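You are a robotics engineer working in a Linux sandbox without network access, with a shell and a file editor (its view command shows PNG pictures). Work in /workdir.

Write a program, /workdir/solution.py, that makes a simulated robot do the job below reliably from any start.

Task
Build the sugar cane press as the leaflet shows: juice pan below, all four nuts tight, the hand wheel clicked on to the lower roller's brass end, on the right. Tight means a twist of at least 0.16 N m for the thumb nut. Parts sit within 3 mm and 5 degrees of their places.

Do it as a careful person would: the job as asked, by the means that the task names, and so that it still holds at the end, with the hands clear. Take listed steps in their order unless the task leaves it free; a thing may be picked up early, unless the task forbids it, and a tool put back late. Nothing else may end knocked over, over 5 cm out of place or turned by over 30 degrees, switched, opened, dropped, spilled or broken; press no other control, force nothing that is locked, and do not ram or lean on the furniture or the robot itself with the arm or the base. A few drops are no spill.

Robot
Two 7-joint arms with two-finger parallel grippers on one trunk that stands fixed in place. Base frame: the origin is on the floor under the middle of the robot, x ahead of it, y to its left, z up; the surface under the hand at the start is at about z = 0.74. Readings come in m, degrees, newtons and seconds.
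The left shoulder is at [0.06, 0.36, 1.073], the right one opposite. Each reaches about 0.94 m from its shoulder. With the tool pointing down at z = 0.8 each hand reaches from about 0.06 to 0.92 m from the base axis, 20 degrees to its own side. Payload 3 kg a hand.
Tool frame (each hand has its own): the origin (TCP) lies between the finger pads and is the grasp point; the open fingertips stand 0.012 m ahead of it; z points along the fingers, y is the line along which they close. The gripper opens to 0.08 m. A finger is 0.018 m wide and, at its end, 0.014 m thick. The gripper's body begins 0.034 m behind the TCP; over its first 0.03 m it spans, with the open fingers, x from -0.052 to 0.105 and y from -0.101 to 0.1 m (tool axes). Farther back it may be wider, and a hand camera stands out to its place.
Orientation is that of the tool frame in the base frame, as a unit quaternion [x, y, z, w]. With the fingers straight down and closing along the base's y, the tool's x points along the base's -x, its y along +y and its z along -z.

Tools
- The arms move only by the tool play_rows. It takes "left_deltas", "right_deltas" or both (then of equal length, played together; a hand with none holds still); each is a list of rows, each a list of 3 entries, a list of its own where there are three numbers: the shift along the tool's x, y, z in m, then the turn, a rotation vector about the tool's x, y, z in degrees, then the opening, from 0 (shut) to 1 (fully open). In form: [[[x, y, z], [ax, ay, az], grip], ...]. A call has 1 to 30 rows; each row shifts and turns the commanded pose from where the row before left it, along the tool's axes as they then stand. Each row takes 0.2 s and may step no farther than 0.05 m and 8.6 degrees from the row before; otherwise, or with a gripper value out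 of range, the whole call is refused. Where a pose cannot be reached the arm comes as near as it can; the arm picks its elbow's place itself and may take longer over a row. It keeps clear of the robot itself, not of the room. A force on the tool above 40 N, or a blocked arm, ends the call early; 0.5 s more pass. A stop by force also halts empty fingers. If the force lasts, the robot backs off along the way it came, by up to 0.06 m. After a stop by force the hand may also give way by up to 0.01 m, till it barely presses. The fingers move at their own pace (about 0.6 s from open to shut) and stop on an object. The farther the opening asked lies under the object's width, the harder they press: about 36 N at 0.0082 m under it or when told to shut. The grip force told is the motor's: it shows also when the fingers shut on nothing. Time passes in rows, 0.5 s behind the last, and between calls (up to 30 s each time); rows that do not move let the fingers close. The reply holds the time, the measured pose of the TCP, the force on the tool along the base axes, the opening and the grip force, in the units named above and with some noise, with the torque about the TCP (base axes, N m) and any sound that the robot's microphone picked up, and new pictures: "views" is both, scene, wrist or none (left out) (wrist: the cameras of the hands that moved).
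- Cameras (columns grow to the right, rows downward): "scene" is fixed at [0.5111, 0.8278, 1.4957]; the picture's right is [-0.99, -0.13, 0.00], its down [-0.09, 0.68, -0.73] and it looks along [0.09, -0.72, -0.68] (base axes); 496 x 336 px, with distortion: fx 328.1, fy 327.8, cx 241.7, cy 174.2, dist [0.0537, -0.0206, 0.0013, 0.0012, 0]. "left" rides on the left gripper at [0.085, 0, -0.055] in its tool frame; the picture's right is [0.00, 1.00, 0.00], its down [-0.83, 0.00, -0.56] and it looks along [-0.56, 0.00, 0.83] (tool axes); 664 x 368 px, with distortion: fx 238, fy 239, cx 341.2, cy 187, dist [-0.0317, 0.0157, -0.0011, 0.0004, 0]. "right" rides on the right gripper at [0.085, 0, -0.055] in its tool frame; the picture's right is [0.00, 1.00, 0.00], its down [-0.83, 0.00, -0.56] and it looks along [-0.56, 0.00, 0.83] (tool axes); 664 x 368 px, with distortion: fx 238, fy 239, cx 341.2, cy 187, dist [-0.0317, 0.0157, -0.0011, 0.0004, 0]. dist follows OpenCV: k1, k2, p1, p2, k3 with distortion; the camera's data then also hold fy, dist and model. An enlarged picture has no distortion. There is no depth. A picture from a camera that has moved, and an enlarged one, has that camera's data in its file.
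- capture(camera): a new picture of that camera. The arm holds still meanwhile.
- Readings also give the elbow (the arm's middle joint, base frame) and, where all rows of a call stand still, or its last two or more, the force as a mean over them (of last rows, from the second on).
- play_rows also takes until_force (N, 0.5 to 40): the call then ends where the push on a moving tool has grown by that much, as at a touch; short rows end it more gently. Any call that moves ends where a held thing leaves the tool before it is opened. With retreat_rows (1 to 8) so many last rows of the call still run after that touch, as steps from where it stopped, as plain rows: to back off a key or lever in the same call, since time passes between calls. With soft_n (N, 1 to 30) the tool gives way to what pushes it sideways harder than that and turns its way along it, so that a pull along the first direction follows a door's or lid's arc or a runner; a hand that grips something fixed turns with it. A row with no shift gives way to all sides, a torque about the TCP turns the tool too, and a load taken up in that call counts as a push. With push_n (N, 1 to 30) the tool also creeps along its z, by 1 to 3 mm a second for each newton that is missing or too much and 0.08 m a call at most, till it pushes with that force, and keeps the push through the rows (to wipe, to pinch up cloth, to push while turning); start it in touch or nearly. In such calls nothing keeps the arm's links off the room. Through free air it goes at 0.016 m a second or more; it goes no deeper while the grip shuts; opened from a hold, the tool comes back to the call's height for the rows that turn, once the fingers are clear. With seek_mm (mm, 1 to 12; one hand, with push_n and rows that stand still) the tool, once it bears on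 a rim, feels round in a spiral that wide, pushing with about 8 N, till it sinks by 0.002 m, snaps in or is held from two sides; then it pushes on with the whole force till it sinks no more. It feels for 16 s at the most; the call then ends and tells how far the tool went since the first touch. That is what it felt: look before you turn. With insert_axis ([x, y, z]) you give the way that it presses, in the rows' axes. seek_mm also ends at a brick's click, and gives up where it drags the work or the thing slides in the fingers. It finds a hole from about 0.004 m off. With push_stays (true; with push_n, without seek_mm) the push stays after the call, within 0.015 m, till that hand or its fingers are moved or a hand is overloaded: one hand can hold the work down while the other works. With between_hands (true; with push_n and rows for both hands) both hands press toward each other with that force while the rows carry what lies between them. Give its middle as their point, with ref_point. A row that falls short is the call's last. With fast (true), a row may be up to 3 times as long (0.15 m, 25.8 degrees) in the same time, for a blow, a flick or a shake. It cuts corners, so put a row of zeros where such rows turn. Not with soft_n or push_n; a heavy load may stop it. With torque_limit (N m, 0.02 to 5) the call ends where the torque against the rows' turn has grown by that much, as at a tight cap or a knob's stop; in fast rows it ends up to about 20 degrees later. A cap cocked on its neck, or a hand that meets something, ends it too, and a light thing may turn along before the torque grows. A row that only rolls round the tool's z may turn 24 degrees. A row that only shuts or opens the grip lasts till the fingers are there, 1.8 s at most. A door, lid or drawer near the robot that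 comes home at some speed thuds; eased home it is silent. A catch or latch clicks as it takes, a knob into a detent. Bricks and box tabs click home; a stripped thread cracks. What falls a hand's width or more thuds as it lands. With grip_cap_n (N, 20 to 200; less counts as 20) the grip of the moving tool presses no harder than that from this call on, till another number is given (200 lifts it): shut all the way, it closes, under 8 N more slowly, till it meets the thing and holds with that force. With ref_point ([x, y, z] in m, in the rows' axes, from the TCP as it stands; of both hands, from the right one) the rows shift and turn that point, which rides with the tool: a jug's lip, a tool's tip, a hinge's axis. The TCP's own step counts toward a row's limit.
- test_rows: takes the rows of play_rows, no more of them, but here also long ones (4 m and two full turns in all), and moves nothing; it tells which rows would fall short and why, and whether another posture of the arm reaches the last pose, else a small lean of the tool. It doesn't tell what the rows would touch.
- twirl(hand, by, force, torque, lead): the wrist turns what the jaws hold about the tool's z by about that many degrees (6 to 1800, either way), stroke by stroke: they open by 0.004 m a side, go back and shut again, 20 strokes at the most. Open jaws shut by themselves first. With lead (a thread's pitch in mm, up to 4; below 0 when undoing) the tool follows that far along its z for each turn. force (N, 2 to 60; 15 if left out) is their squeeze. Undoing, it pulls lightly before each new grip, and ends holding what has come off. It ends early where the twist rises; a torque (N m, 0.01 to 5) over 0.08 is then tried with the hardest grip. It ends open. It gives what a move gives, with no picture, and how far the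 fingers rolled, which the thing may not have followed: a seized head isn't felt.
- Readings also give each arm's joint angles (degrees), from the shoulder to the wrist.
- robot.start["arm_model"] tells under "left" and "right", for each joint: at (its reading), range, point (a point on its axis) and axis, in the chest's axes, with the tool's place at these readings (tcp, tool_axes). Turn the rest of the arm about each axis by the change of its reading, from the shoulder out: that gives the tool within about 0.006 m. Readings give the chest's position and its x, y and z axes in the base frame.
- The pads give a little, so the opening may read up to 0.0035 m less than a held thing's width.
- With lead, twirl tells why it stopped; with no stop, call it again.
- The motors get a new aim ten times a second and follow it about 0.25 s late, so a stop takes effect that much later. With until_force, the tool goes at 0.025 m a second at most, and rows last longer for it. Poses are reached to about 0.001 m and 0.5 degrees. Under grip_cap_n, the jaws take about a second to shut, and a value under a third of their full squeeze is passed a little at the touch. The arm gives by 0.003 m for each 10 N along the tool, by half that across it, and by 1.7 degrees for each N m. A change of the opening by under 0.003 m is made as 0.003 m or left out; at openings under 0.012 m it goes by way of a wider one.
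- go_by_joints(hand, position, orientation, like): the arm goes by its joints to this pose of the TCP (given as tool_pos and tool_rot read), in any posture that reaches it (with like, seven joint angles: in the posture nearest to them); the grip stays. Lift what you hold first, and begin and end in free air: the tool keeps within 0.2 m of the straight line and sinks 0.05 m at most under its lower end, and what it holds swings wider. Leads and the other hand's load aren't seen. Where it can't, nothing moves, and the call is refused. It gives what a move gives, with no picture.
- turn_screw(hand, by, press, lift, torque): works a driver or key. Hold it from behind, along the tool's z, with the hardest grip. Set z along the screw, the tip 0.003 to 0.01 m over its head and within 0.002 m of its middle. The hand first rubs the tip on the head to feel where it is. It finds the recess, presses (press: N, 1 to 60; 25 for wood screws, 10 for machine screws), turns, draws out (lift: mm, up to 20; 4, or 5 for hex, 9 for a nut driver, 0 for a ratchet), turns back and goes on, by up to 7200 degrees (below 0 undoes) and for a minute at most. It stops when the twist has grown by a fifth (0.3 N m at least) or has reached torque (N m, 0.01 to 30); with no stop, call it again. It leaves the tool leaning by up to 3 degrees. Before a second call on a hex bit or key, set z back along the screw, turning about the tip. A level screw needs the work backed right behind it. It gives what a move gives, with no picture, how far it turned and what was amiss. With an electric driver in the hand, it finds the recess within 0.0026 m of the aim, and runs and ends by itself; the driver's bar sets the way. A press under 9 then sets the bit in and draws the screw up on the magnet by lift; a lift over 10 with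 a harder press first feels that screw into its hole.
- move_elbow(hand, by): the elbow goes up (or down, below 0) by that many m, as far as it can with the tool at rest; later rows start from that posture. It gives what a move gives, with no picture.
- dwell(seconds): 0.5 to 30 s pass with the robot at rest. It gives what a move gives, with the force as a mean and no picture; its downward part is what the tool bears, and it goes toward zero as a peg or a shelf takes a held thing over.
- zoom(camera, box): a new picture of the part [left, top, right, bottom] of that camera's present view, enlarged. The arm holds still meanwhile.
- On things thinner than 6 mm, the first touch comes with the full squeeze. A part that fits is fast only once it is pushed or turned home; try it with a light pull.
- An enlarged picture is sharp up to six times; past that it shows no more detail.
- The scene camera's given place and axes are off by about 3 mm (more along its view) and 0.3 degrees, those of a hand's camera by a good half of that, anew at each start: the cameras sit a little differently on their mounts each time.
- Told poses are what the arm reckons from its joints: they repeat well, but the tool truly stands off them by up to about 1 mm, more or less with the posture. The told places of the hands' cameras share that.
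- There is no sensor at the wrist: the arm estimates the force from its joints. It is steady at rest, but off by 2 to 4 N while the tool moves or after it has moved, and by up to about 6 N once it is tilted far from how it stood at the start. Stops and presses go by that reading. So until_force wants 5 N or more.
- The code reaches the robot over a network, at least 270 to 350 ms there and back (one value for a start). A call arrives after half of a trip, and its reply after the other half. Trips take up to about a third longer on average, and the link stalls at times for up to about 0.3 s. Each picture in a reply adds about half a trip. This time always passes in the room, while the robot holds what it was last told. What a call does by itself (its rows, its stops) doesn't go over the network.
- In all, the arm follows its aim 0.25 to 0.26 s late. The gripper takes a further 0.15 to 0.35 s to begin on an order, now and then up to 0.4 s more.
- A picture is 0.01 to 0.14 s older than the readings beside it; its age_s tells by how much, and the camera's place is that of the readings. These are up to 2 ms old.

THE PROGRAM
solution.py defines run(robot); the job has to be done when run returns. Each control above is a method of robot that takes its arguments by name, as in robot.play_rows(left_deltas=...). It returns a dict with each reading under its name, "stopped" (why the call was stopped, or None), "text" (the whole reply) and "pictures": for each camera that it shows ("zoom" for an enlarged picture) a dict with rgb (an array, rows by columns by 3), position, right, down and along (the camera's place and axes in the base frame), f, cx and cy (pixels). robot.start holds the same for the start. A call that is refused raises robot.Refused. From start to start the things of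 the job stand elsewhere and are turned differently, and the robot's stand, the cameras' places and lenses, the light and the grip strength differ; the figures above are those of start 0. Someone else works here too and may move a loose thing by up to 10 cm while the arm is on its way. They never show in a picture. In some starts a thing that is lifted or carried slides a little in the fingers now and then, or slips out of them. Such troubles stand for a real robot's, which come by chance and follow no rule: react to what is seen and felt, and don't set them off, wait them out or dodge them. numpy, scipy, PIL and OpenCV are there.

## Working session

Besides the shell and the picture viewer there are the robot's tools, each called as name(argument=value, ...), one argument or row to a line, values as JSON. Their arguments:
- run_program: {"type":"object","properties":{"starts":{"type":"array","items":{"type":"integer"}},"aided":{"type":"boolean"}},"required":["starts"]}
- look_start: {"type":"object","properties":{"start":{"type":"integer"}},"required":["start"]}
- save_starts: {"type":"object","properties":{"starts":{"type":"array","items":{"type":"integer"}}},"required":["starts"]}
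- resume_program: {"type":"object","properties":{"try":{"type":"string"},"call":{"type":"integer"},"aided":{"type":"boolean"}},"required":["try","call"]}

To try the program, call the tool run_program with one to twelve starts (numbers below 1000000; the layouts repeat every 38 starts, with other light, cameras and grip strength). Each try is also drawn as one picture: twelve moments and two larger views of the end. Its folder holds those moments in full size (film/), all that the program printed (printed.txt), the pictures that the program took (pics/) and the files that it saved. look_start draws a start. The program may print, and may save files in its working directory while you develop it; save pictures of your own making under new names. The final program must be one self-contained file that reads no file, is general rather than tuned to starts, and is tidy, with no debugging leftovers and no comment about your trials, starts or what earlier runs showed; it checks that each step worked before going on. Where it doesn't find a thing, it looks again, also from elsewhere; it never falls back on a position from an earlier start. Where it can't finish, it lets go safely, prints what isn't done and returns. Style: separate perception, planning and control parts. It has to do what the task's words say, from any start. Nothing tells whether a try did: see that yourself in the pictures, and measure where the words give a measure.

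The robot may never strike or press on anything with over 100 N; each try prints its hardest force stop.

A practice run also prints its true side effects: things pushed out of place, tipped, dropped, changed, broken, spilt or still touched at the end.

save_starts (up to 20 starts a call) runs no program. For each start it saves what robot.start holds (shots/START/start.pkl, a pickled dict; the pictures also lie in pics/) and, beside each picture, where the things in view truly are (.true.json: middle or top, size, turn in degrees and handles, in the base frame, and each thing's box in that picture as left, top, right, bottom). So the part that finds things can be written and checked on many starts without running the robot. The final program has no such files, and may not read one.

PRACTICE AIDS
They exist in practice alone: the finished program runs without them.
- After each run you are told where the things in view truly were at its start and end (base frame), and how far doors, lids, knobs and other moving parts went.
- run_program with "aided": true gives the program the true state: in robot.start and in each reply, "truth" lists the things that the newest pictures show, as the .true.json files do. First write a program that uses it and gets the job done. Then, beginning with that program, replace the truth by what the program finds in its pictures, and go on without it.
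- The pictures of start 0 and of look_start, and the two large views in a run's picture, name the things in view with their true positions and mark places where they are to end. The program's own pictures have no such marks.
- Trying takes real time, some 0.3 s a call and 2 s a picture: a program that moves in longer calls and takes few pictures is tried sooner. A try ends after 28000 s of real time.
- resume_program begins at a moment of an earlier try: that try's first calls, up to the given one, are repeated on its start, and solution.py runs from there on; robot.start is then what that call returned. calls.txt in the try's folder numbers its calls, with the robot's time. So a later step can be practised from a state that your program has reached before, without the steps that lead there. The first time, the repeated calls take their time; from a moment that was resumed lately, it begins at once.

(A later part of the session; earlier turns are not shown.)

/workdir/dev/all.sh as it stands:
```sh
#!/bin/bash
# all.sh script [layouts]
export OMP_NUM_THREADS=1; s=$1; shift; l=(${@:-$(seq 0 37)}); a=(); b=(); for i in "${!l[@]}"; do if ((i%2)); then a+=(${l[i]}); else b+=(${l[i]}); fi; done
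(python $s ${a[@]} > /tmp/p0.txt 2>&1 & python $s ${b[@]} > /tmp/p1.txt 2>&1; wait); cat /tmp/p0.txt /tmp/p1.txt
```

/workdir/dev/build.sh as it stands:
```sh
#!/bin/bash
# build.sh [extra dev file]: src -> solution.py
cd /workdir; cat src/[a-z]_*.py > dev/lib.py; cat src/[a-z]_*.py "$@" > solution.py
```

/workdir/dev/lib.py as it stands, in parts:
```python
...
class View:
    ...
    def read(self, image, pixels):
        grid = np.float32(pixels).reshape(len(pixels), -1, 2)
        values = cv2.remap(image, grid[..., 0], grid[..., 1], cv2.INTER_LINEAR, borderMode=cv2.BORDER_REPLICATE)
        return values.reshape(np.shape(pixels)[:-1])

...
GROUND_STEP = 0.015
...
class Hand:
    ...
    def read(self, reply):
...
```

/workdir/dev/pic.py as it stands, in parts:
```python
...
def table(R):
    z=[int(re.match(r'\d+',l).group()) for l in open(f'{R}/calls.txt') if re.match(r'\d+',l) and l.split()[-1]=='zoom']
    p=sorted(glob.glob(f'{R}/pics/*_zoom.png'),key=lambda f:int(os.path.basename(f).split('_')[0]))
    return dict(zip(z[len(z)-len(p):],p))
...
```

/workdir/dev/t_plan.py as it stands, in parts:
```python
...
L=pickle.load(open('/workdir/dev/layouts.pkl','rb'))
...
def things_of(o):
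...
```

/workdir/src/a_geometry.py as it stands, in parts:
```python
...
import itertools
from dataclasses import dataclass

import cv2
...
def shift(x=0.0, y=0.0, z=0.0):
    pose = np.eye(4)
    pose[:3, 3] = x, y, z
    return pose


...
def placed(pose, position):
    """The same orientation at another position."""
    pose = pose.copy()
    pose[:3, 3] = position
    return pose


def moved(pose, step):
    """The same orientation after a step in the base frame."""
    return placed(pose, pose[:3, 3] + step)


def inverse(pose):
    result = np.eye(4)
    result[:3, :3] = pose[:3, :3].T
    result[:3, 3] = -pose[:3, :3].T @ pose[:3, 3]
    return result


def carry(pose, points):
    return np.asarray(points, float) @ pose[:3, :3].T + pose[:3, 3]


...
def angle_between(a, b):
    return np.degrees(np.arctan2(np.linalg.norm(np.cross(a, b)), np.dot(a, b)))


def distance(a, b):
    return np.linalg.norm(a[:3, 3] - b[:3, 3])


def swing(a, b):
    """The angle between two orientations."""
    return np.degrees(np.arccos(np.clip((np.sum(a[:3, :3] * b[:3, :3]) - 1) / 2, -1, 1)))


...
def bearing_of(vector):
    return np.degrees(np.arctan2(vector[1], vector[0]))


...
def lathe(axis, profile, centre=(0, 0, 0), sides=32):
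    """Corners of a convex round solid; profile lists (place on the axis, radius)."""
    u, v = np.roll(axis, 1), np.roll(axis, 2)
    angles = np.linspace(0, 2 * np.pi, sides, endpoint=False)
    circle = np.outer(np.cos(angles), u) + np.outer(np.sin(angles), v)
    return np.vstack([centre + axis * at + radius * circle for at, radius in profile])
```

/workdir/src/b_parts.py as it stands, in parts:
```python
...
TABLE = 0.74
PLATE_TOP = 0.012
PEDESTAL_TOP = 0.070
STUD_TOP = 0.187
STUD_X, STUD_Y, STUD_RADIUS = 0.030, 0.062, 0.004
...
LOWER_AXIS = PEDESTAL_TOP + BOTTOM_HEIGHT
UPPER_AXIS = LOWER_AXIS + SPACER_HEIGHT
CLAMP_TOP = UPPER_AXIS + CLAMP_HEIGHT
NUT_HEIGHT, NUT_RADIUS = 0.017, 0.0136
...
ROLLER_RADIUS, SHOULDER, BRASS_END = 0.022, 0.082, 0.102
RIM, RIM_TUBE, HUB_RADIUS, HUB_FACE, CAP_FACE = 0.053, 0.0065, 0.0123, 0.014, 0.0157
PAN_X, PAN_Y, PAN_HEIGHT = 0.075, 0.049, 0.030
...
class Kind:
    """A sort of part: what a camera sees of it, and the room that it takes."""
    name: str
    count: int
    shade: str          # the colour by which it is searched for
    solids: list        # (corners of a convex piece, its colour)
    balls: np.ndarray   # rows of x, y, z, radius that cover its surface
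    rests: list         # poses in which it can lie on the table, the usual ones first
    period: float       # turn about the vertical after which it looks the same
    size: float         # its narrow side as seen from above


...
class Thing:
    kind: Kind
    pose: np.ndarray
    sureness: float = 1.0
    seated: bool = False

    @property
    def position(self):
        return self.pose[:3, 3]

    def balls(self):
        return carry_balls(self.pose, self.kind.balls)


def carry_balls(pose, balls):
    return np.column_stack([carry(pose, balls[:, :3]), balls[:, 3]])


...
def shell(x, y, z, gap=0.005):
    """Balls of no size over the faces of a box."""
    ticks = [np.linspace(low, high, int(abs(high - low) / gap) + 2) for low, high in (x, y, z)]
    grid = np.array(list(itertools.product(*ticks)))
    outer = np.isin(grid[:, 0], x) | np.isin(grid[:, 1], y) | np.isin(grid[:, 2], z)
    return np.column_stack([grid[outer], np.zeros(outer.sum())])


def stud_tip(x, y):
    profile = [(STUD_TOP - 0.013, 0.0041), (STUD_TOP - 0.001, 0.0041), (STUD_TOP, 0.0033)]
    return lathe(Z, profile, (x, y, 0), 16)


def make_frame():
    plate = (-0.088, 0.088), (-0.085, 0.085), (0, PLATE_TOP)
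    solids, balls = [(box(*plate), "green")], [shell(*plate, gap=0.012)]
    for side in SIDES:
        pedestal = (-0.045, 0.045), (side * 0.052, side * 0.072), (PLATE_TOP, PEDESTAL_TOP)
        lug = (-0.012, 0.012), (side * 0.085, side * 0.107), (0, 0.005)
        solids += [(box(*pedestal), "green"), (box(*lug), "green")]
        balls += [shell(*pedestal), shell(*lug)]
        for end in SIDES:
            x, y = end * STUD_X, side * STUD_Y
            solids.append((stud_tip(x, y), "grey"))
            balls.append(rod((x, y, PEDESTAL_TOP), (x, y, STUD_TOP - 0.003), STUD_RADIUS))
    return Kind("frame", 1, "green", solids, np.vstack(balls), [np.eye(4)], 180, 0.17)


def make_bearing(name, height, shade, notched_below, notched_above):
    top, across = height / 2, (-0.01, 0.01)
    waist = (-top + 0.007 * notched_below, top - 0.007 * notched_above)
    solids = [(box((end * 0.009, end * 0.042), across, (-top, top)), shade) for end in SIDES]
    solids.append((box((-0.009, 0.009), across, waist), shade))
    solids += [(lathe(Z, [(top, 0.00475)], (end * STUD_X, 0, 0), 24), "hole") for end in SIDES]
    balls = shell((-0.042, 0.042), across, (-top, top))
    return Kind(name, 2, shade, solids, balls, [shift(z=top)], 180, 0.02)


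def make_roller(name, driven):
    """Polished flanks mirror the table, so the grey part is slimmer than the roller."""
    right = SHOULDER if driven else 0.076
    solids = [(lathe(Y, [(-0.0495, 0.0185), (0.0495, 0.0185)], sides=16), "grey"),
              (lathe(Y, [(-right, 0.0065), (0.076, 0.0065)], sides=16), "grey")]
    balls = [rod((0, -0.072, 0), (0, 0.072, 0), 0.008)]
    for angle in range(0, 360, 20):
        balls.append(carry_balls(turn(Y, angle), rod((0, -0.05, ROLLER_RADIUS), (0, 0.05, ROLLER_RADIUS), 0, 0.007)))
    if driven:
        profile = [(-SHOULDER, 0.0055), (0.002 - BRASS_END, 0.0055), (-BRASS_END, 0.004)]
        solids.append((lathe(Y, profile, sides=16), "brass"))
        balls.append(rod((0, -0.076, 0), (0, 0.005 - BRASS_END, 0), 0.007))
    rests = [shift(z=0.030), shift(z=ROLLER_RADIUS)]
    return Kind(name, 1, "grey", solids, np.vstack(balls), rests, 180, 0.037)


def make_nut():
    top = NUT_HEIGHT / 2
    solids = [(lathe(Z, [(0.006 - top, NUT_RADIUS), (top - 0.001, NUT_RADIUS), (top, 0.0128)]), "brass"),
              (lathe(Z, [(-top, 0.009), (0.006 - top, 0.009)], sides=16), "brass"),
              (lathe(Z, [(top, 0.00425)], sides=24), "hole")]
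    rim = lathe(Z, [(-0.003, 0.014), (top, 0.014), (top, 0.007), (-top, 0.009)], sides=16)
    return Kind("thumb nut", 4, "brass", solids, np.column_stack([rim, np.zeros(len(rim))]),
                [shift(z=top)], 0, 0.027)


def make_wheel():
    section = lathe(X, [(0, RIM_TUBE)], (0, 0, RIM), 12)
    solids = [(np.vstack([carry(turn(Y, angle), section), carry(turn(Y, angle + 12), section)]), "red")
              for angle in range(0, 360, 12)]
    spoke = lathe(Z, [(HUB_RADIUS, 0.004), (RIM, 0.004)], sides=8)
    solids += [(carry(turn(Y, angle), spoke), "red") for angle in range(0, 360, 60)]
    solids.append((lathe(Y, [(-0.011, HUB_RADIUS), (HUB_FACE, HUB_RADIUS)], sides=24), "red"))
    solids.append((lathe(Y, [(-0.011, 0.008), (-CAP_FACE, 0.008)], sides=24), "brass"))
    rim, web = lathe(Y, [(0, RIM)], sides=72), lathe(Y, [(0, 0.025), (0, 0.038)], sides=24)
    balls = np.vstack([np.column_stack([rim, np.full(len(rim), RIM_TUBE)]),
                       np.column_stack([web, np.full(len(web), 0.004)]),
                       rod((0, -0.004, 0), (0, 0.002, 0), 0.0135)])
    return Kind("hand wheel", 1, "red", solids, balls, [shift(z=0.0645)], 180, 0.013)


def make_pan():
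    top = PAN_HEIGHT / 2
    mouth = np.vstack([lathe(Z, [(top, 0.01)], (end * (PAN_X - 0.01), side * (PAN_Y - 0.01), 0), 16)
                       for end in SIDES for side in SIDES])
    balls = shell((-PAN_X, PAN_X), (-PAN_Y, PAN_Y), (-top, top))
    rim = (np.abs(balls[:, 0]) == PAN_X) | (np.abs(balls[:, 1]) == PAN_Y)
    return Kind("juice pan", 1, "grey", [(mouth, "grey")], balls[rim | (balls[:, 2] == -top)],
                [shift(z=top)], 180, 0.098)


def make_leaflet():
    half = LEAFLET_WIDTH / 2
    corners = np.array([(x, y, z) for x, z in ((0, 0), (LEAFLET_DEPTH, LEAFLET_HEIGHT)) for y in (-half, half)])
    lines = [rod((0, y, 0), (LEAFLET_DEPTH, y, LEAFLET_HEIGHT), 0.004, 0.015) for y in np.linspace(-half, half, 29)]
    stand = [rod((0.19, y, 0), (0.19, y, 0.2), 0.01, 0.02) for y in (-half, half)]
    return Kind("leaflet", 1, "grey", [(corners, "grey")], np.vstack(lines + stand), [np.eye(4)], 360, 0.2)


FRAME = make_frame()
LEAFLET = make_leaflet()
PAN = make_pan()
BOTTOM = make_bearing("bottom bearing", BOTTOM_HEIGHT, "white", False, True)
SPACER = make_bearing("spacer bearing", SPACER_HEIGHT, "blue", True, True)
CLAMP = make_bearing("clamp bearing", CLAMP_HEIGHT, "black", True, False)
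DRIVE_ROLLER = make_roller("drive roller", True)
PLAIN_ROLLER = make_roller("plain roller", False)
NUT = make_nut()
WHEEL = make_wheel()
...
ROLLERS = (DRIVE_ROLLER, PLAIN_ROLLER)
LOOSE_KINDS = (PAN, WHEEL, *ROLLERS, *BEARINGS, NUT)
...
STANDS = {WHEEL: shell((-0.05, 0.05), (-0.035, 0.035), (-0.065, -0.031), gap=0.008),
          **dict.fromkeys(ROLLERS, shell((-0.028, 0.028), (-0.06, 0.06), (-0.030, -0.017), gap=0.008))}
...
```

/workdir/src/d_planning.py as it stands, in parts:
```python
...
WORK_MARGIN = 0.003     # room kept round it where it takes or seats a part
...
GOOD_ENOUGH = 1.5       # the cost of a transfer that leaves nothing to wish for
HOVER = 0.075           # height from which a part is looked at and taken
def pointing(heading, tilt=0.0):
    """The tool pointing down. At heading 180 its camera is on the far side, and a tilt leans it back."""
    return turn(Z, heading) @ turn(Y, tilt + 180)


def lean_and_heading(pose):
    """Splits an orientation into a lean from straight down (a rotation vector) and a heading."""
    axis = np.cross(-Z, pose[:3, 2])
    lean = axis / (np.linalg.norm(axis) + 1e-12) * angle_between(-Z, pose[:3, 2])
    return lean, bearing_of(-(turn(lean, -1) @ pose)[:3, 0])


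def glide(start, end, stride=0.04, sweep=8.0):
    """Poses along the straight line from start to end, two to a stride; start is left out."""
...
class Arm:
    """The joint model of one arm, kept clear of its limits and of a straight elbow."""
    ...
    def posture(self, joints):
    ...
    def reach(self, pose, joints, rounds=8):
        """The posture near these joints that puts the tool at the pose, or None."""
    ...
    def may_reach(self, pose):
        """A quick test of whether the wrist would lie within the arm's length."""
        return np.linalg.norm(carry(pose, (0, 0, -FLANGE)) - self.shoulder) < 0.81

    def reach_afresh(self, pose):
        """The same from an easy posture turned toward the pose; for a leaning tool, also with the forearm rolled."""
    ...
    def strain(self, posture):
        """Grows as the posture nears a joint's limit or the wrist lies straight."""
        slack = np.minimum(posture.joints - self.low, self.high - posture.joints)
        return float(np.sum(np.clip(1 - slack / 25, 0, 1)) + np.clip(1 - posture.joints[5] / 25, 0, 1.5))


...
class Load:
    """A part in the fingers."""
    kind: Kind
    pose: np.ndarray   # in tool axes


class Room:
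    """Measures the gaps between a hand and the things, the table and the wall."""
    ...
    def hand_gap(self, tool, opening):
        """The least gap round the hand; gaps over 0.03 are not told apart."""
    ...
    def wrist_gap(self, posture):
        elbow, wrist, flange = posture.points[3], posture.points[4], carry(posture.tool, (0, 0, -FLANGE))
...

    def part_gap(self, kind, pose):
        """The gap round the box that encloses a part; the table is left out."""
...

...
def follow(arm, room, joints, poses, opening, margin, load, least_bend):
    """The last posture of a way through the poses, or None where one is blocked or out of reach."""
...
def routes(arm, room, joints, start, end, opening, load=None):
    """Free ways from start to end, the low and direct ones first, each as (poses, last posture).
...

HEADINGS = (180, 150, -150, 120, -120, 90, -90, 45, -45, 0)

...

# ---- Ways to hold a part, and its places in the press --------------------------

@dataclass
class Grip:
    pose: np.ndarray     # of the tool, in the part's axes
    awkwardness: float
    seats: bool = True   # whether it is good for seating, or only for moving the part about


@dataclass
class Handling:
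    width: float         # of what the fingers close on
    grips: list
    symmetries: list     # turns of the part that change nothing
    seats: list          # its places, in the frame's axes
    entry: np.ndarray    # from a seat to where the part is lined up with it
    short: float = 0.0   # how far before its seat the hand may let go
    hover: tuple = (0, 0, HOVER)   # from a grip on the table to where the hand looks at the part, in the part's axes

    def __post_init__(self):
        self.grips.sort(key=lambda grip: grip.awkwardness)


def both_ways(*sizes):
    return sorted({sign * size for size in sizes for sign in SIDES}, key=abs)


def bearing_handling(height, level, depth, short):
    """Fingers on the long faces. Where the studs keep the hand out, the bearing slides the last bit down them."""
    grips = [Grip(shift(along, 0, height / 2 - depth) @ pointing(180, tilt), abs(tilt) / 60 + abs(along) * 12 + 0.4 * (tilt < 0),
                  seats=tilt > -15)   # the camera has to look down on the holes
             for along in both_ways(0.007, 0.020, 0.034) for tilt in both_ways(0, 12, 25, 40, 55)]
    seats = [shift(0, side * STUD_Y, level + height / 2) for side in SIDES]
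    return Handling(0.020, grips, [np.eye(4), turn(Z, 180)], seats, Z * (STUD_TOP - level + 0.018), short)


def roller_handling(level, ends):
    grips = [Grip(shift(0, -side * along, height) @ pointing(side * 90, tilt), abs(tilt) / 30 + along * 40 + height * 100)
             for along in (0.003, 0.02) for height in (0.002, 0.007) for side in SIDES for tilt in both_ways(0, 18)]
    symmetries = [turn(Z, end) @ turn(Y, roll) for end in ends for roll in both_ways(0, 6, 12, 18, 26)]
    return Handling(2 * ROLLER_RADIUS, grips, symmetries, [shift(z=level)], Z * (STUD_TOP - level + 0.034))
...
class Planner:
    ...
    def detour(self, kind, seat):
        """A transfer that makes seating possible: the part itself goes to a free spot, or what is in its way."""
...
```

```bash
cd /workdir
cp -r src /tmp/src_030
python - <<'E'
p='src/b_parts.py'; s=open(p).read()
s=s.replace('''    rests: list         # poses in which it can lie on the table, the usual ones first
    period: float       # turn about the vertical after which it looks the same
    size: float         # its narrow side as seen from above
''','''    rests: list         # poses in which it can lie on the table, the usual one first
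    size: float         # its narrow side as seen from above

    @property
    def corners(self):
        return np.vstack([corners for corners, _ in self.solids])
''')
s=s.replace('''    seated: bool = False

''','''    seated: bool = False
    doubtful: bool = False   # it may have toppled, and wants a close look

''')
s=s.replace('''def stud_tip(x, y):''','''def resting(solids, *turns):
    """The poses in which a shape, turned in these ways, just touches the table."""
    corners = np.vstack([corners for corners, _ in solids])
    return [moved(pose, -Z * carry(pose, corners)[:, 2].min()) for pose in turns]


UPRIGHT, UPSIDE_DOWN, ON_SIDE, ON_END = np.eye(4), turn(X, 180), turn(X, 90), turn(Y, 90)


def stud_tip(x, y):''')
s=s.replace("[np.eye(4)], 180, 0.17)","[UPRIGHT], 0.17)")
s=s.replace('''    solids += [(lathe(Z, [(top, 0.00475)], (end * STUD_X, 0, 0), 24), "hole") for end in SIDES]
    balls = shell((-0.042, 0.042), across, (-top, top))
    return Kind(name, 2, shade, solids, balls, [shift(z=top)], 180, 0.02)
''','''    solids += [(lathe(Z, [(face * top, 0.00475)], (end * STUD_X, 0, 0), 24), "hole") for end in SIDES for face in SIDES]
    turns = [UPRIGHT, ON_SIDE, ON_END] + [UPSIDE_DOWN] * (notched_below != notched_above)
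    return Kind(name, 2, shade, solids, shell((-0.042, 0.042), across, (-top, top)), resting(solids, *turns), 0.02)
''')
s=s.replace("rests, 180, 0.037)","rests, 0.037)")
s=s.replace('''              (lathe(Z, [(top, 0.00425)], sides=24), "hole")]
''','''              *((lathe(Z, [(face * top, 0.00425)], sides=24), "hole") for face in SIDES)]
''')
s=s.replace('''    return Kind("thumb nut", 4, "brass", solids, np.column_stack([rim, np.zeros(len(rim))]),
                [shift(z=top)], 0, 0.027)
''','''    rests = resting(solids, UPRIGHT, UPSIDE_DOWN, ON_END, turn(Y, 53))
    return Kind("thumb nut", 4, "brass", solids, np.column_stack([rim, np.zeros(len(rim))]), rests, 0.027)
''')
s=s.replace('''    return Kind("hand wheel", 1, "red", solids, balls, [shift(z=0.0645)], 180, 0.013)''','''    return Kind("hand wheel", 1, "red", solids, balls, [shift(z=0.0645), *resting(solids, turn(X, -90), ON_SIDE)], 0.013)''')
s=s.replace('''balls[rim | (balls[:, 2] == -top)],
                [shift(z=top)], 180, 0.098)''','''balls[rim | (balls[:, 2] == -top)], [shift(z=top)], 0.098)''')
s=s.replace("np.vstack(lines + stand), [np.eye(4)], 360, 0.2)","np.vstack(lines + stand), [UPRIGHT], 0.2)")
open(p,'w').write(s)

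p='src/d_planning.py'; s=open(p).read()
s=s.replace('''    kind: Kind
    pose: np.ndarray   # in tool axes
''','''    kind: Kind
    pose: np.ndarray   # in tool axes
    width: float       # of what the fingers close on
''')
s=s.replace('''HEADINGS = (180,''','''def ways_home(arm, room, posture, opening, load):
    """Free ways from a posture to the open air before the shoulder, with no spin of the tool."""
    home = placed(pointing(lean_and_heading(posture.tool)[1]), arm.shoulder + (0.42, 0, 0.02))
    return routes(arm, room, posture.joints, posture.tool, home, opening, load)


HEADINGS = (180,''')
a=s.index("# ---- Ways to hold a part"); 
s=s[:a]+'''# ---- Ways to hold a part, and its places in the press --------------------------

@dataclass
class Grip:
    pose: np.ndarray     # of the tool, in the part's axes
    width: float         # of what the fingers close on
    awkwardness: float
    seats: bool = True   # whether it is good for seating, or only for moving the part about


@dataclass
class Handling:
    grips: list
    symmetries: list     # turns of the part that change nothing
    seats: list          # its places, in the frame's axes
    entry: np.ndarray    # from a seat to where the part is lined up with it
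    lays: list           # poses in which it is set down to be taken again
    halfway: list = ()   # the same for a part that is being turned over
    touches: list = ()   # points over which a fingertip can drag it
    short: float = 0.0   # how far before its seat the hand may let go

    def __post_init__(self):
        self.grips.sort(key=lambda grip: grip.awkwardness)


def both_ways(*sizes):
    return sorted({sign * size for size in sizes for sign in SIDES}, key=abs)


def bearing_handling(kind, level, depth, short):
    """Fingers on the long faces. Where the studs keep the hand out, the bearing slides the last bit down them.

    No grip lies on the middle of the notch, where a pad can wedge. A toppled bearing is stood on its end first.
    """
    height = np.ptp(kind.corners[:, 2])
    grips = [Grip(shift(along, 0, height / 2 - depth) @ pointing(180, tilt), 0.020,
                  abs(tilt) / 60 + abs(along) * 12 + 0.4 * (tilt < 0), seats=tilt > -15)   # the camera has to see the holes
             for along in both_ways(0.007, 0.020, 0.034) for tilt in both_ways(0, 12, 25, 40, 55)]
    grips += [Grip(turn(X, roll) @ shift(-0.034 * np.sign(tilt), 0, up) @ pointing(180, tilt), width, 1 + abs(tilt - 45) / 60, False)
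              for roll, up, width in ((90, 0.0075, height), (-90, 0.0075, height), (180, height / 2 - depth, 0.020))
              for tilt in (45, 30, -28)]
    return Handling(grips, [UPRIGHT, turn(Z, 180)], [shift(0, side * STUD_Y, level + height / 2) for side in SIDES],
                    entry=Z * (STUD_TOP - level + 0.018), lays=kind.rests[:1],
                    halfway=resting(kind.solids, ON_END, turn(Y, -90)),
                    touches=[X * along for along in both_ways(0.019, 0.033)], short=short)


def roller_handling(kind, level, ends):
    grips = [Grip(shift(0, -side * along, height) @ pointing(side * 90, tilt), 2 * ROLLER_RADIUS,
                  abs(tilt) / 30 + along * 40 + height * 100)
             for along in (0.003, 0.02) for height in (0.002, 0.007) for side in SIDES for tilt in both_ways(0, 18)]
    symmetries = [turn(Z, end) @ turn(Y, roll) for end in ends for roll in both_ways(0, 6, 12, 18, 26, 35)]
    return Handling(grips, symmetries, [shift(z=level)], entry=Z * (STUD_TOP - level + 0.034), lays=kind.rests[1:])


def pan_handling():
    """A pinch on an end wall or on a side wall."""
    pinch = PAN_HEIGHT / 2 - 0.008
    grips = [Grip(shift(0.001 - PAN_X, along, pinch) @ pointing(side * 90, tilt), 0.002, abs(tilt) / 60 + abs(along) * 10)
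             for side in SIDES for along in both_ways(0, 0.024) for tilt in both_ways(0, 15, 30)]
    grips += [Grip(shift(along, side * (PAN_Y - 0.001), pinch) @ pointing(180, tilt), 0.002, 0.5 + abs(tilt) / 60)
              for side in SIDES for along in both_ways(0, 0.058) for tilt in both_ways(0, 20, 40)]
    return Handling(grips, [UPRIGHT, turn(Z, 180)], [shift(z=PLATE_TOP + PAN_HEIGHT / 2)], entry=Z * 0.19, lays=PAN.rests)


def nut_handling():
    """Fingers on the head. A nut that lies on its head is turned in two steps, each let go a little before its end."""
    width = 2 * NUT_RADIUS
    grips = [Grip(shift(z=0.006 + min(abs(tilt), 10) * 0.0004) @ pointing(0, tilt), width, abs(tilt) / 3, seats=abs(tilt) <= 10)
             for tilt in both_ways(0, 5, 10, 22)]
    grips += [Grip(face @ shift(0.0045 * np.sign(tilt), 0, 0.009) @ pointing(0, tilt), width, 8, False)
              for face in (UPRIGHT, UPSIDE_DOWN) for tilt in (35, 48, 56, -32, -41)]
    seats = [shift(end * STUD_X, side * STUD_Y, CLAMP_TOP + NUT_HEIGHT / 2) for end in SIDES[::-1] for side in SIDES]
    return Handling(grips, [turn(Z, angle) for angle in range(0, 360, 15)], seats, entry=Z * (STUD_TOP - CLAMP_TOP + 0.022),
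                    lays=resting(NUT.solids, *(turn(Y, lean) for lean in both_ways(0, 10))),
                    halfway=resting(NUT.solids, *(turn(Y, side * lean) for side in SIDES for lean in (90, 100))),
                    touches=[0 * X])


def wheel_handling():
    """The wheel is heavy and swings on its rim, so the fingers hold its hub, their leading corners between the spokes."""
    grips = [Grip(face @ shift(y=-0.0025) @ pointing(side * 90, -side * tilt) @ shift(side * 0.009, 0, -0.012), 2 * HUB_RADIUS,
                  abs(tilt - 42) / 40 + 0.5 * (side > 0), seats=face is UPRIGHT)
             for face in (UPRIGHT, turn(Z, 180)) for side in SIDES for tilt in (30, 40, 52, 64)]
    return Handling(grips, [turn(Y, angle) for angle in range(0, 360, 60)], [shift(0, -SHOULDER - HUB_FACE, LOWER_AXIS)],
                    entry=-Y * 0.036, lays=WHEEL.rests[1:2])


HANDLING = {
    PAN: pan_handling(),
    BOTTOM: bearing_handling(BOTTOM, PEDESTAL_TOP, 0.0045, 0.064),
    DRIVE_ROLLER: roller_handling(DRIVE_ROLLER, LOWER_AXIS, (0,)),
    SPACER: bearing_handling(SPACER, LOWER_AXIS, 0.006, 0.020),
    PLAIN_ROLLER: roller_handling(PLAIN_ROLLER, UPPER_AXIS, (0, 180)),
    CLAMP: bearing_handling(CLAMP, UPPER_AXIS, 0.004, 0.012),
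    NUT: nut_handling(),
    WHEEL: wheel_handling(),
}
JAW_ROOM, RELEASE_ROOM = 0.012, 0.006


def way_up(kind, tool):
    """From a grip on a part to where the hand waits over it; over the wheel, it has to back out from under the rim."""
    back = tool[:3, 2] * (-1, -1, 0)
    return Z * 0.066 + 0.05 * back / (np.linalg.norm(back) + 1e-9) if kind is WHEEL else Z * HOVER


# ---- Choosing what to do --------------------------------------------------------

class Scene:
    """What is known of the table."""

    def __init__(self):
        self.frame = None
        self.wall = 2.0
        self.fixed = [np.array([[0.0, 0, 0, 0]])]   # balls round all that stays where it is
        self.stands = {}                            # poses of the wheel in its holder and of the rollers in their rest
        self.things = []
        self.ground = np.zeros((0, 3))              # middles of patches of bare table

    def loose(self, kind=None):
        return [thing for thing in self.things if not thing.seated and kind in (None, thing.kind)]

    def room(self, *without):
        stands = [carry_balls(pose, STANDS[kind]) for kind, pose in self.stands.items()]
        return Room(np.vstack(self.fixed + stands + [thing.balls() for thing in self.things if thing not in without]), self.wall)

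    def missing(self):
        return [kind for kind in LOOSE_KINDS if sum(thing.kind is kind for thing in self.things) < kind.count]

    def add(self, finds):
        """Takes in new finds. Of two in one place, or of too many of a kind, the surer ones stay."""
        things = [thing for thing in self.things if thing.seated]
        for thing in sorted(self.loose() + finds, key=lambda thing: -thing.sureness):
            wanted = sum(other.kind is thing.kind for other in things) < thing.kind.count
            if wanted and not any(distance(thing.pose, other.pose) < 0.45 * (thing.kind.size + other.kind.size)
                                  for other in things if not other.seated):
                things.append(thing)
        self.things = things

    def note_stands(self):
        for thing in self.loose():
            if thing.kind in STANDS and abs(thing.position[2] - TABLE - thing.kind.rests[0][2, 3]) < 0.002:
                self.stands[thing.kind] = shift(*thing.position) @ turn(Z, bearing_of(thing.pose[:3, 1]) - 90)

    def is_bare(self, point):
        return np.linalg.norm((self.ground - point)[:, :2], axis=1).min(initial=1.0) < 2 * GROUND_STEP

    def free_spots(self, kind, near, *without):
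        """Points of bare table, well clear of all else; those near a place and within both arms' reach come first."""
        radius = np.linalg.norm(kind.balls[:, :3], axis=1).max()
        around = cKDTree(self.ground).query_ball_point(self.ground, radius, return_length=True)
        points = self.ground[around > 0.9 * np.pi * (radius / GROUND_STEP) ** 2]
        others = np.vstack([self.room(*without).balls[:, :2], near[:2]])
        clearance = cKDTree(others).query(points[:, :2])[0] - radius
        farthest = np.hypot(points[:, 0] - 0.06, np.abs(points[:, 1]) + 0.36)
        merit = (np.minimum(clearance, 0.07) - 0.05 * np.linalg.norm(points - near, axis=1)
                 - 0.2 * np.clip(farthest - 0.74, 0, 0.2))
        merit[(clearance < 0.012) | (np.linalg.norm(points - self.frame[:3, 3], axis=1) < 0.15 + radius)] = -np.inf
        for _ in range(10):
            if merit.max(initial=-np.inf) == -np.inf:
                return
            point = points[np.argmax(merit)]
            merit[np.linalg.norm(points - point, axis=1) < 0.06] = -np.inf
            yield point


@dataclass
class Stance:
    """A hand on a part, with a measure of how awkward that is."""
    side: str
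    cost: float
    part: np.ndarray
    tool: np.ndarray
    short: float     # how far before that pose the hand has to stop
    outer: Posture   # the arm's posture before it goes in


@dataclass
class Transfer:
    """A part is taken and brought to its seat or to another place."""
    thing: Thing
    grip: Grip
    take: Stance
    put: Stance
    cost: float
    to_seat: bool = False

    @property
    def load(self):
        return Load(self.thing.kind, inverse(self.grip.pose), self.grip.width)


@dataclass
class Drag:
    """A fingertip presses on a part and slides it over the table."""
    thing: Thing
    press: Stance
    opening: float
    step: np.ndarray


def way_in(room, tool, opening, entry, most_short):
    """How far before its pose the hand must stop on its way in (or None), and the least gap till there."""
    length = np.linalg.norm(entry)
    near = np.arange(0, most_short + 0.001, 0.004)
    gap, short = 1.0, None
    for left in np.concatenate([np.linspace(near[-1], length, 5)[1:], near[::-1]]):
        here = room.hand_gap(moved(tool, entry * left / length), opening)
        if here < WORK_MARGIN:
            break
        gap, short = min(gap, here), left if left <= near[-1] else None
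    return short, gap


def by_cost(options):
    return sorted(options, key=lambda option: option.cost)


class Planner:
    """Chooses the hand, the grip and, where a part can't go straight to its seat, a detour."""

    def __init__(self, arms, scene):
        self.arms, self.scene = arms, scene
        self.failed = []   # stances that went wrong

    # ---- Where a hand can be ----

    def stances(self, room, part, tool, opening, entry, most_short=0.0):
        """The hands that can come in along the entry to a tool pose."""
        lean = angle_between(-Z, tool[:3, 2])
        arms = {side: arm for side, arm in self.arms.items() if lean < 80 and arm.may_reach(tool)}
        short, gap = way_in(room, tool, opening, entry, most_short) if arms else (None, 0.0)
        for side, arm in arms.items() if short is not None else ():
            failures = sum(other.side == side and distance(other.tool, tool) < 0.01 and swing(other.tool, tool) < 10
                           for other in self.failed)
            inner = failures < 2 and arm.reach_afresh(moved(tool, entry * short / np.linalg.norm(entry)))
            outer = inner and arm.reach(moved(tool, entry), inner.joints, rounds=15)
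            if outer and min(room.wrist_gap(inner), room.wrist_gap(outer)) > 0.006:
                cost = max(arm.strain(inner), arm.strain(outer)) + lean / 60 + 0.005 / gap + short * 20 + 2 * failures
                yield Stance(side, cost + 2 * abs(tool[2, 1]), part, tool, short, outer)

    def table_stances(self, room, kind, parts, grip):
        tools = [part @ grip.pose for part in parts]
        slant = 0.6 if kind in (*ROLLERS, WHEEL) else 0.1   # the others would be tipped by jaws that close at a slant
        return by_cost(stance for part, tool in zip(parts, tools) if abs(tool[2, 1]) < slant
                       for stance in self.stances(room, part, tool, grip.width + JAW_ROOM, way_up(kind, tool)))

    def takes(self, room, thing, grip):
        parts = [thing.pose @ symmetry for symmetry in HANDLING[thing.kind].symmetries]
        return self.table_stances(room, thing.kind, parts, grip)

    def seat_stances(self, room, kind, seat, grip):
        handling = HANDLING[kind]
        parts = [self.scene.frame @ seat @ symmetry for symmetry in handling.symmetries if grip.seats]
        return by_cost(stance for part in parts for stance in self.stances(
            room, part, part @ grip.pose, grip.width + RELEASE_ROOM, handling.entry, handling.short))

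    def can_take(self, room, thing):
        return any(self.takes(room, thing, grip) for grip in HANDLING[thing.kind].grips)

    # ---- Transfers ----

    def can_carry(self, room, transfer):
        """Whether the hand gets to the part, and with it to the other end, directly or by way of the open air."""
        arm, start, end = self.arms[transfer.take.side], transfer.take.outer, transfer.put.outer
        width, load = transfer.grip.width, transfer.load
        return any(ways_home(arm, room, start, width, load)) and (
            any(routes(arm, room, start.joints, start.tool, end.tool, width, load)) or any(ways_home(arm, room, end, width, load)))

    def best_transfer(self, thing, puts_for, busy_side=None, to_beat=np.inf):
        """The easiest way to take a part and bring it to one of the stances that a grip allows, or None."""
        room, best = self.scene.room(thing), None
        for grip in HANDLING[thing.kind].grips:
            if 2 * grip.awkwardness + GOOD_ENOUGH > to_beat:
                break
            takes = self.takes(room, thing, grip)
            options = [Transfer(thing, grip, take, put, grip.awkwardness + take.cost + put.cost + 0.3 * (take.side != busy_side)
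                                + abs(take.outer.joints[6] - put.outer.joints[6]) / 300)
                       for put in (puts_for(room, grip) if takes else ()) for take in takes if take.side == put.side]
            for option in by_cost(options)[:3]:
                if option.cost < to_beat and self.can_carry(room, option):
                    best, to_beat = option, option.cost
        return best

    def seating(self, things, seat, busy_side=None):
        """A transfer that takes one of the parts straight to the seat, or None."""
        best = None
        for thing in things:
            best = self.best_transfer(thing, lambda room, grip: self.seat_stances(room, thing.kind, seat, grip),
                                      busy_side, best.cost if best else np.inf) or best
        return best and replace(best, to_seat=True)

    def places(self, kind, lays, near, *without):
        """Groups of poses in which a part can be set down; for the wheel, its holder comes first."""
        holder = self.scene.stands.get(kind) if kind is WHEEL else None
        if holder is not None and np.linalg.norm(holder[:3, 3] - near) > 0.01:
            yield [holder, holder @ turn(Z, 180)]
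        for point in self.scene.free_spots(kind, near, *without) if lays else ():
            yield [shift(*point) @ turn(Z, heading) @ lay for lay in lays for heading in range(0, 360, 30)]

    def relays(self, thing, lays):
        """Transfers that take a part to free places."""
        if self.can_take(self.scene.room(thing), thing):
            transfers = (self.best_transfer(thing, lambda room, grip: self.table_stances(room, thing.kind, parts, grip))
                         for parts in self.places(thing.kind, lays, thing.position, thing))
            yield from itertools.islice(filter(None, transfers), 4)

    def set_downs(self, side, load, near):
        """Stances in which a hand can get rid of what it holds."""
        handling, room = HANDLING[load.kind], self.scene.room()
        grip = Grip(inverse(load.pose), load.width, 0)
        for lays in (handling.lays, handling.halfway, load.kind.rests[1:]):
            for parts in self.places(load.kind, lays, near):
                yield from [stance for stance in self.table_stances(room, load.kind, parts, grip) if stance.side == side][:2]

    # ---- Drags ----

    def presses(self, room, thing):
        """Ways to put the shut fingers, or one of the open ones, on top of a part: (stance, opening)."""
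        top, found = carry(thing.pose, thing.kind.corners)[:, 2].max(), []
        for touch, heading, tilt, finger in itertools.product(
                HANDLING[thing.kind].touches, range(0, 360, 15), (0, 15, -15, 30, -30, 45), (0, -1, 1)):
            tool, opening = pointing(heading, tilt), 0.078 * abs(finger)
            tip = tool[:3, :3] @ (-0.009 * np.sign(tilt), finger * (opening / 2 + 0.007), 0.012)
            tool = placed(tool, carry(thing.pose, touch) * (1, 1, 0) + Z * top - tip)
            if room.hand_gap(tool, opening) > WORK_MARGIN:
                found += [(stance, opening) for stance in self.stances(room, thing.pose, tool, opening, Z * HOVER)]
        return sorted(found, key=lambda press: press[0].cost + 5 * press[1])

    def drags(self, thing):
        """Drags to where the part can be taken, the short ones first. A tall part is dragged only lengthwise."""
        kind, room = thing.kind, self.scene.room(thing)
        presses = self.presses(room, thing)
        margin, height = min(room.part_gap(kind, thing.pose), WORK_MARGIN), 2 * (thing.position[2] - TABLE)
        ways = [(turn(Z, bearing_of(thing.pose[:3, 0]) + angle)[:3, 0], presses) for angle in range(0, 360, 15)
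                if height * abs(np.sin(np.radians(angle))) < 0.0225]
        for length in np.arange(0.01, 0.2, 0.01):
            ways = [(way, [(press, opening) for press, opening in presses
                           if room.hand_gap(moved(press.tool, way * length), opening) > WORK_MARGIN])
                    for way, presses in ways if presses and room.part_gap(kind, moved(thing.pose, way * length)) >= margin]
            for way, presses in ways:
                spare = moved(thing.pose, way * (length - 0.005))   # the part may lag behind the finger
                if presses and self.scene.is_bare(spare[:3, 3]) and self.can_take(room, Thing(kind, spare)):
                    yield from itertools.islice((Drag(thing, press, opening, way * length) for press, opening in presses
                                                 if self.can_drag(room, press, opening, way * length)), 1)

    def can_drag(self, room, press, opening, step):
        arm, end = self.arms[press.side], moved(press.tool, step)
        poses = glide(press.outer.tool, press.tool) + glide(press.tool, end) + glide(end, moved(end, Z * HOVER))
        return (follow(arm, room, press.outer.joints, poses, opening, WORK_MARGIN, None, 5) is not None
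                and any(ways_home(arm, room, press.outer, opening, None)))

    # ---- Detours ----

    @staticmethod
    def after(move, test):
        """What a test gives with the part where the move would leave it."""
        thing, pose = move.thing, move.thing.pose
        thing.pose = moved(pose, move.step) if isinstance(move, Drag) else settled(thing.kind, move.put.part)
        outcome = test()
        thing.pose = pose
        return outcome

    def blockers(self, kind, seat):
        """The loose parts that stand in the way of taking or seating a part of this kind, fewest first."""
        loose, groups = self.scene.loose(), []
        bare = self.scene.room(*loose)
        rooms = {other: Room(other.balls(), bare.wall) for other in loose}
        for thing, grip in itertools.product(self.scene.loose(kind), HANDLING[kind].grips):
            puts = self.seat_stances(bare, kind, seat, grip)[:4]
            for take, put in itertools.product(self.takes(bare, thing, grip)[:4], puts or [None]):
                tools = [take.tool, moved(take.tool, Z * HOVER / 2)] + ([moved(put.tool, Z * put.short)] if put else [])
                group = [other for other in loose if other is not thing and (
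                    min(rooms[other].hand_gap(tool, grip.width + JAW_ROOM) for tool in tools) < WORK_MARGIN
                    or rooms[other].part_gap(kind, self.scene.frame @ seat) < 0.001)]
                direct = put and put.side == take.side
                groups.append((not direct, len(group) + (WHEEL in [other.kind for other in group]), take.cost, group))
        return list(dict.fromkeys(thing for *_, group in sorted(groups, key=lambda entry: entry[:3]) for thing in group))

    def next_move(self, kind, seat, busy_side=None):
        """The transfer to the seat; failing that, the plainest move that makes one possible; or None."""
        things, handling = self.scene.loose(kind), HANDLING[kind]

        def seats():
            return self.seating(things, seat, busy_side)

        def nears(thing):
            return seats() or any(self.after(move, seats) for move in self.relays(thing, handling.lays))

        def moves():
            yield seats()
            for thing in things:
                yield from (move for move in self.relays(thing, handling.lays) if self.after(move, seats))
            for thing in things:
                yield from (move for move in itertools.islice(self.drags(thing), 8) if self.after(move, lambda: nears(thing)))
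                yield from (move for move in self.relays(thing, handling.halfway) if self.after(move, lambda: nears(thing)))
            clearings = [move for other in self.blockers(kind, seat)[:3]
                         for move in itertools.islice(self.relays(other, HANDLING[other.kind].lays), 2)]
            yield from (move for move in clearings if self.after(move, seats))
            yield from clearings

        return next(filter(None, moves()), None)
'''
s=s.replace('''def way_up(kind, tool):''','''def settled(kind, pose):
    """The rest into which a part falls from a pose that is near to one."""
    up = pose[2, :3]
    downs = [(rest, symmetry) for rest in kind.rests for symmetry in HANDLING[kind].symmetries]
    rest, symmetry = max(downs, key=lambda pair: (pair[0] @ pair[1])[2, :3] @ up - abs(TABLE + pair[0][2, 3] - pose[2, 3]))
    heading = pose @ inverse(rest @ symmetry)
    return shift(*pose[:2, 3], TABLE) @ turn(Z, bearing_of(heading[:3, 0])) @ rest


def way_up(kind, tool):''')
open(p,'w').write(s)
p='src/a_geometry.py'; s=open(p).read()
s=s.replace("import dataclass\n","import dataclass, replace\n"); open(p,'w').write(s)
E
cat > dev/t_plan2.py <<'E'
from t_plan import *
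def setup(s):
    o=L[s]; sc=Scene(); fr=sc.frame=placed(np.eye(4),o['frame'][:3,3]*(1,1,0)+Z*TABLE); sc.things=things_of(o); chest=shift(*o['start']['chest position'])
    arms={h:Arm(o['model'][h],chest) for h in ('left','right')}
    leaf=o['leaflet'] if o['leaflet'] is not None else shift(fr[0,3]+0.2,fr[1,3]+0.04,TABLE)
    sc.fixed=[carry_balls(fr,FRAME.balls),carry_balls(leaf,LEAFLET.balls)]; sc.note_stands()
    sc.wall=leaf[0,3]+0.19
    sc.ground=fr[:3,3]+np.array([(x,y,0) for x in np.arange(-0.24,0.17,GROUND_STEP) for y in np.arange(-0.36,0.58,GROUND_STEP)])
    return sc,Planner(arms,sc)
def tag(m):
    if isinstance(m,Drag): return f'[{m.thing.kind.name[:3]}~{m.press.side[0]}{np.linalg.norm(m.step)*100:.0f}]'
    return f'[{m.thing.kind.name[:3]}>{m.take.side[0]}{angle_between(Z,m.put.part[:3,2]):.0f}]'
def apply(m): m.thing.pose=moved(m.thing.pose,m.step) if isinstance(m,Drag) else settled(m.thing.kind,m.put.part)
def solve(sc,P,k,seat,side=None):
    line=''
    for i in range(6):
        m=P.next_move(k,seat,side)
        if not m or getattr(m,'to_seat',0): return m,line
        line+=tag(m); apply(m)
    return None,line
if __name__=='__main__':
  for s in map(int,sys.argv[1:]) if sys.argv[1:] else L:
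    sc,P=setup(s); line=f'{s:2d} '; t0=time.time(); side=None
    for k,H in HANDLING.items():
        for seat in H.seats:
            m,l=solve(sc,P,k,seat,side); line+=l
            if m is None: t=sc.loose(k)[0]; line+=f'{k.name[:3].upper()}:---- '
            else: t=m.thing; side=m.take.side; line+=f'{k.name[:2]}{side[0]}{m.cost:.0f} ' if l or m.cost>5.5 else '.'
            t.pose=sc.frame@seat; t.seated=True
    print(line,round(time.time()-t0),flush=True)
E
dev/build.sh; cd dev; ./all.sh t_plan2.py 1 4 8 11 12 13 17 20 21 22 32 34 2 10 9 0 2>&1 | cut -c1-200
```

```text
 4 .[bot>l0]bol7 [bot>l0]bol5 .....[cla~l2]cll5 ..... 43
11 ..[bot~l2][bot>l0]bor4 ........... 34
13 ..bor6 .....[cla~r5]clr4 ..... 32
20 .[bot>l0]bol5 [bot~l1][bot>l0]bol4 .........[thu~r5]thr4 . 72
22 ..[bot>l0]bor4 .....[cla~r4]clr3 ..... 169
34 ..BOT:---- ........... 16
10 JUI:---- .bol6 ...PLA:---- ..thl6 ...HAN:----  39
 0 .............. 6
 1 ........[cla~r7]clr2 ..... 57
 8 ........[cla~l4]cll4 ..... 50
12 ..[bot>l0]bor4 ..[spa~l2]spl4 ........ 27
17 ........[cla~r3]clr3 ..... 30
21 ........[cla>l0]cll2 ...[thu~r1]thr4 . 36
32 ........[cla~r4]clr3 ..... 51
 2 .............HAN:----  7
 9 ..[bot~l1][bot>l0]bol5 ........... 32
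```

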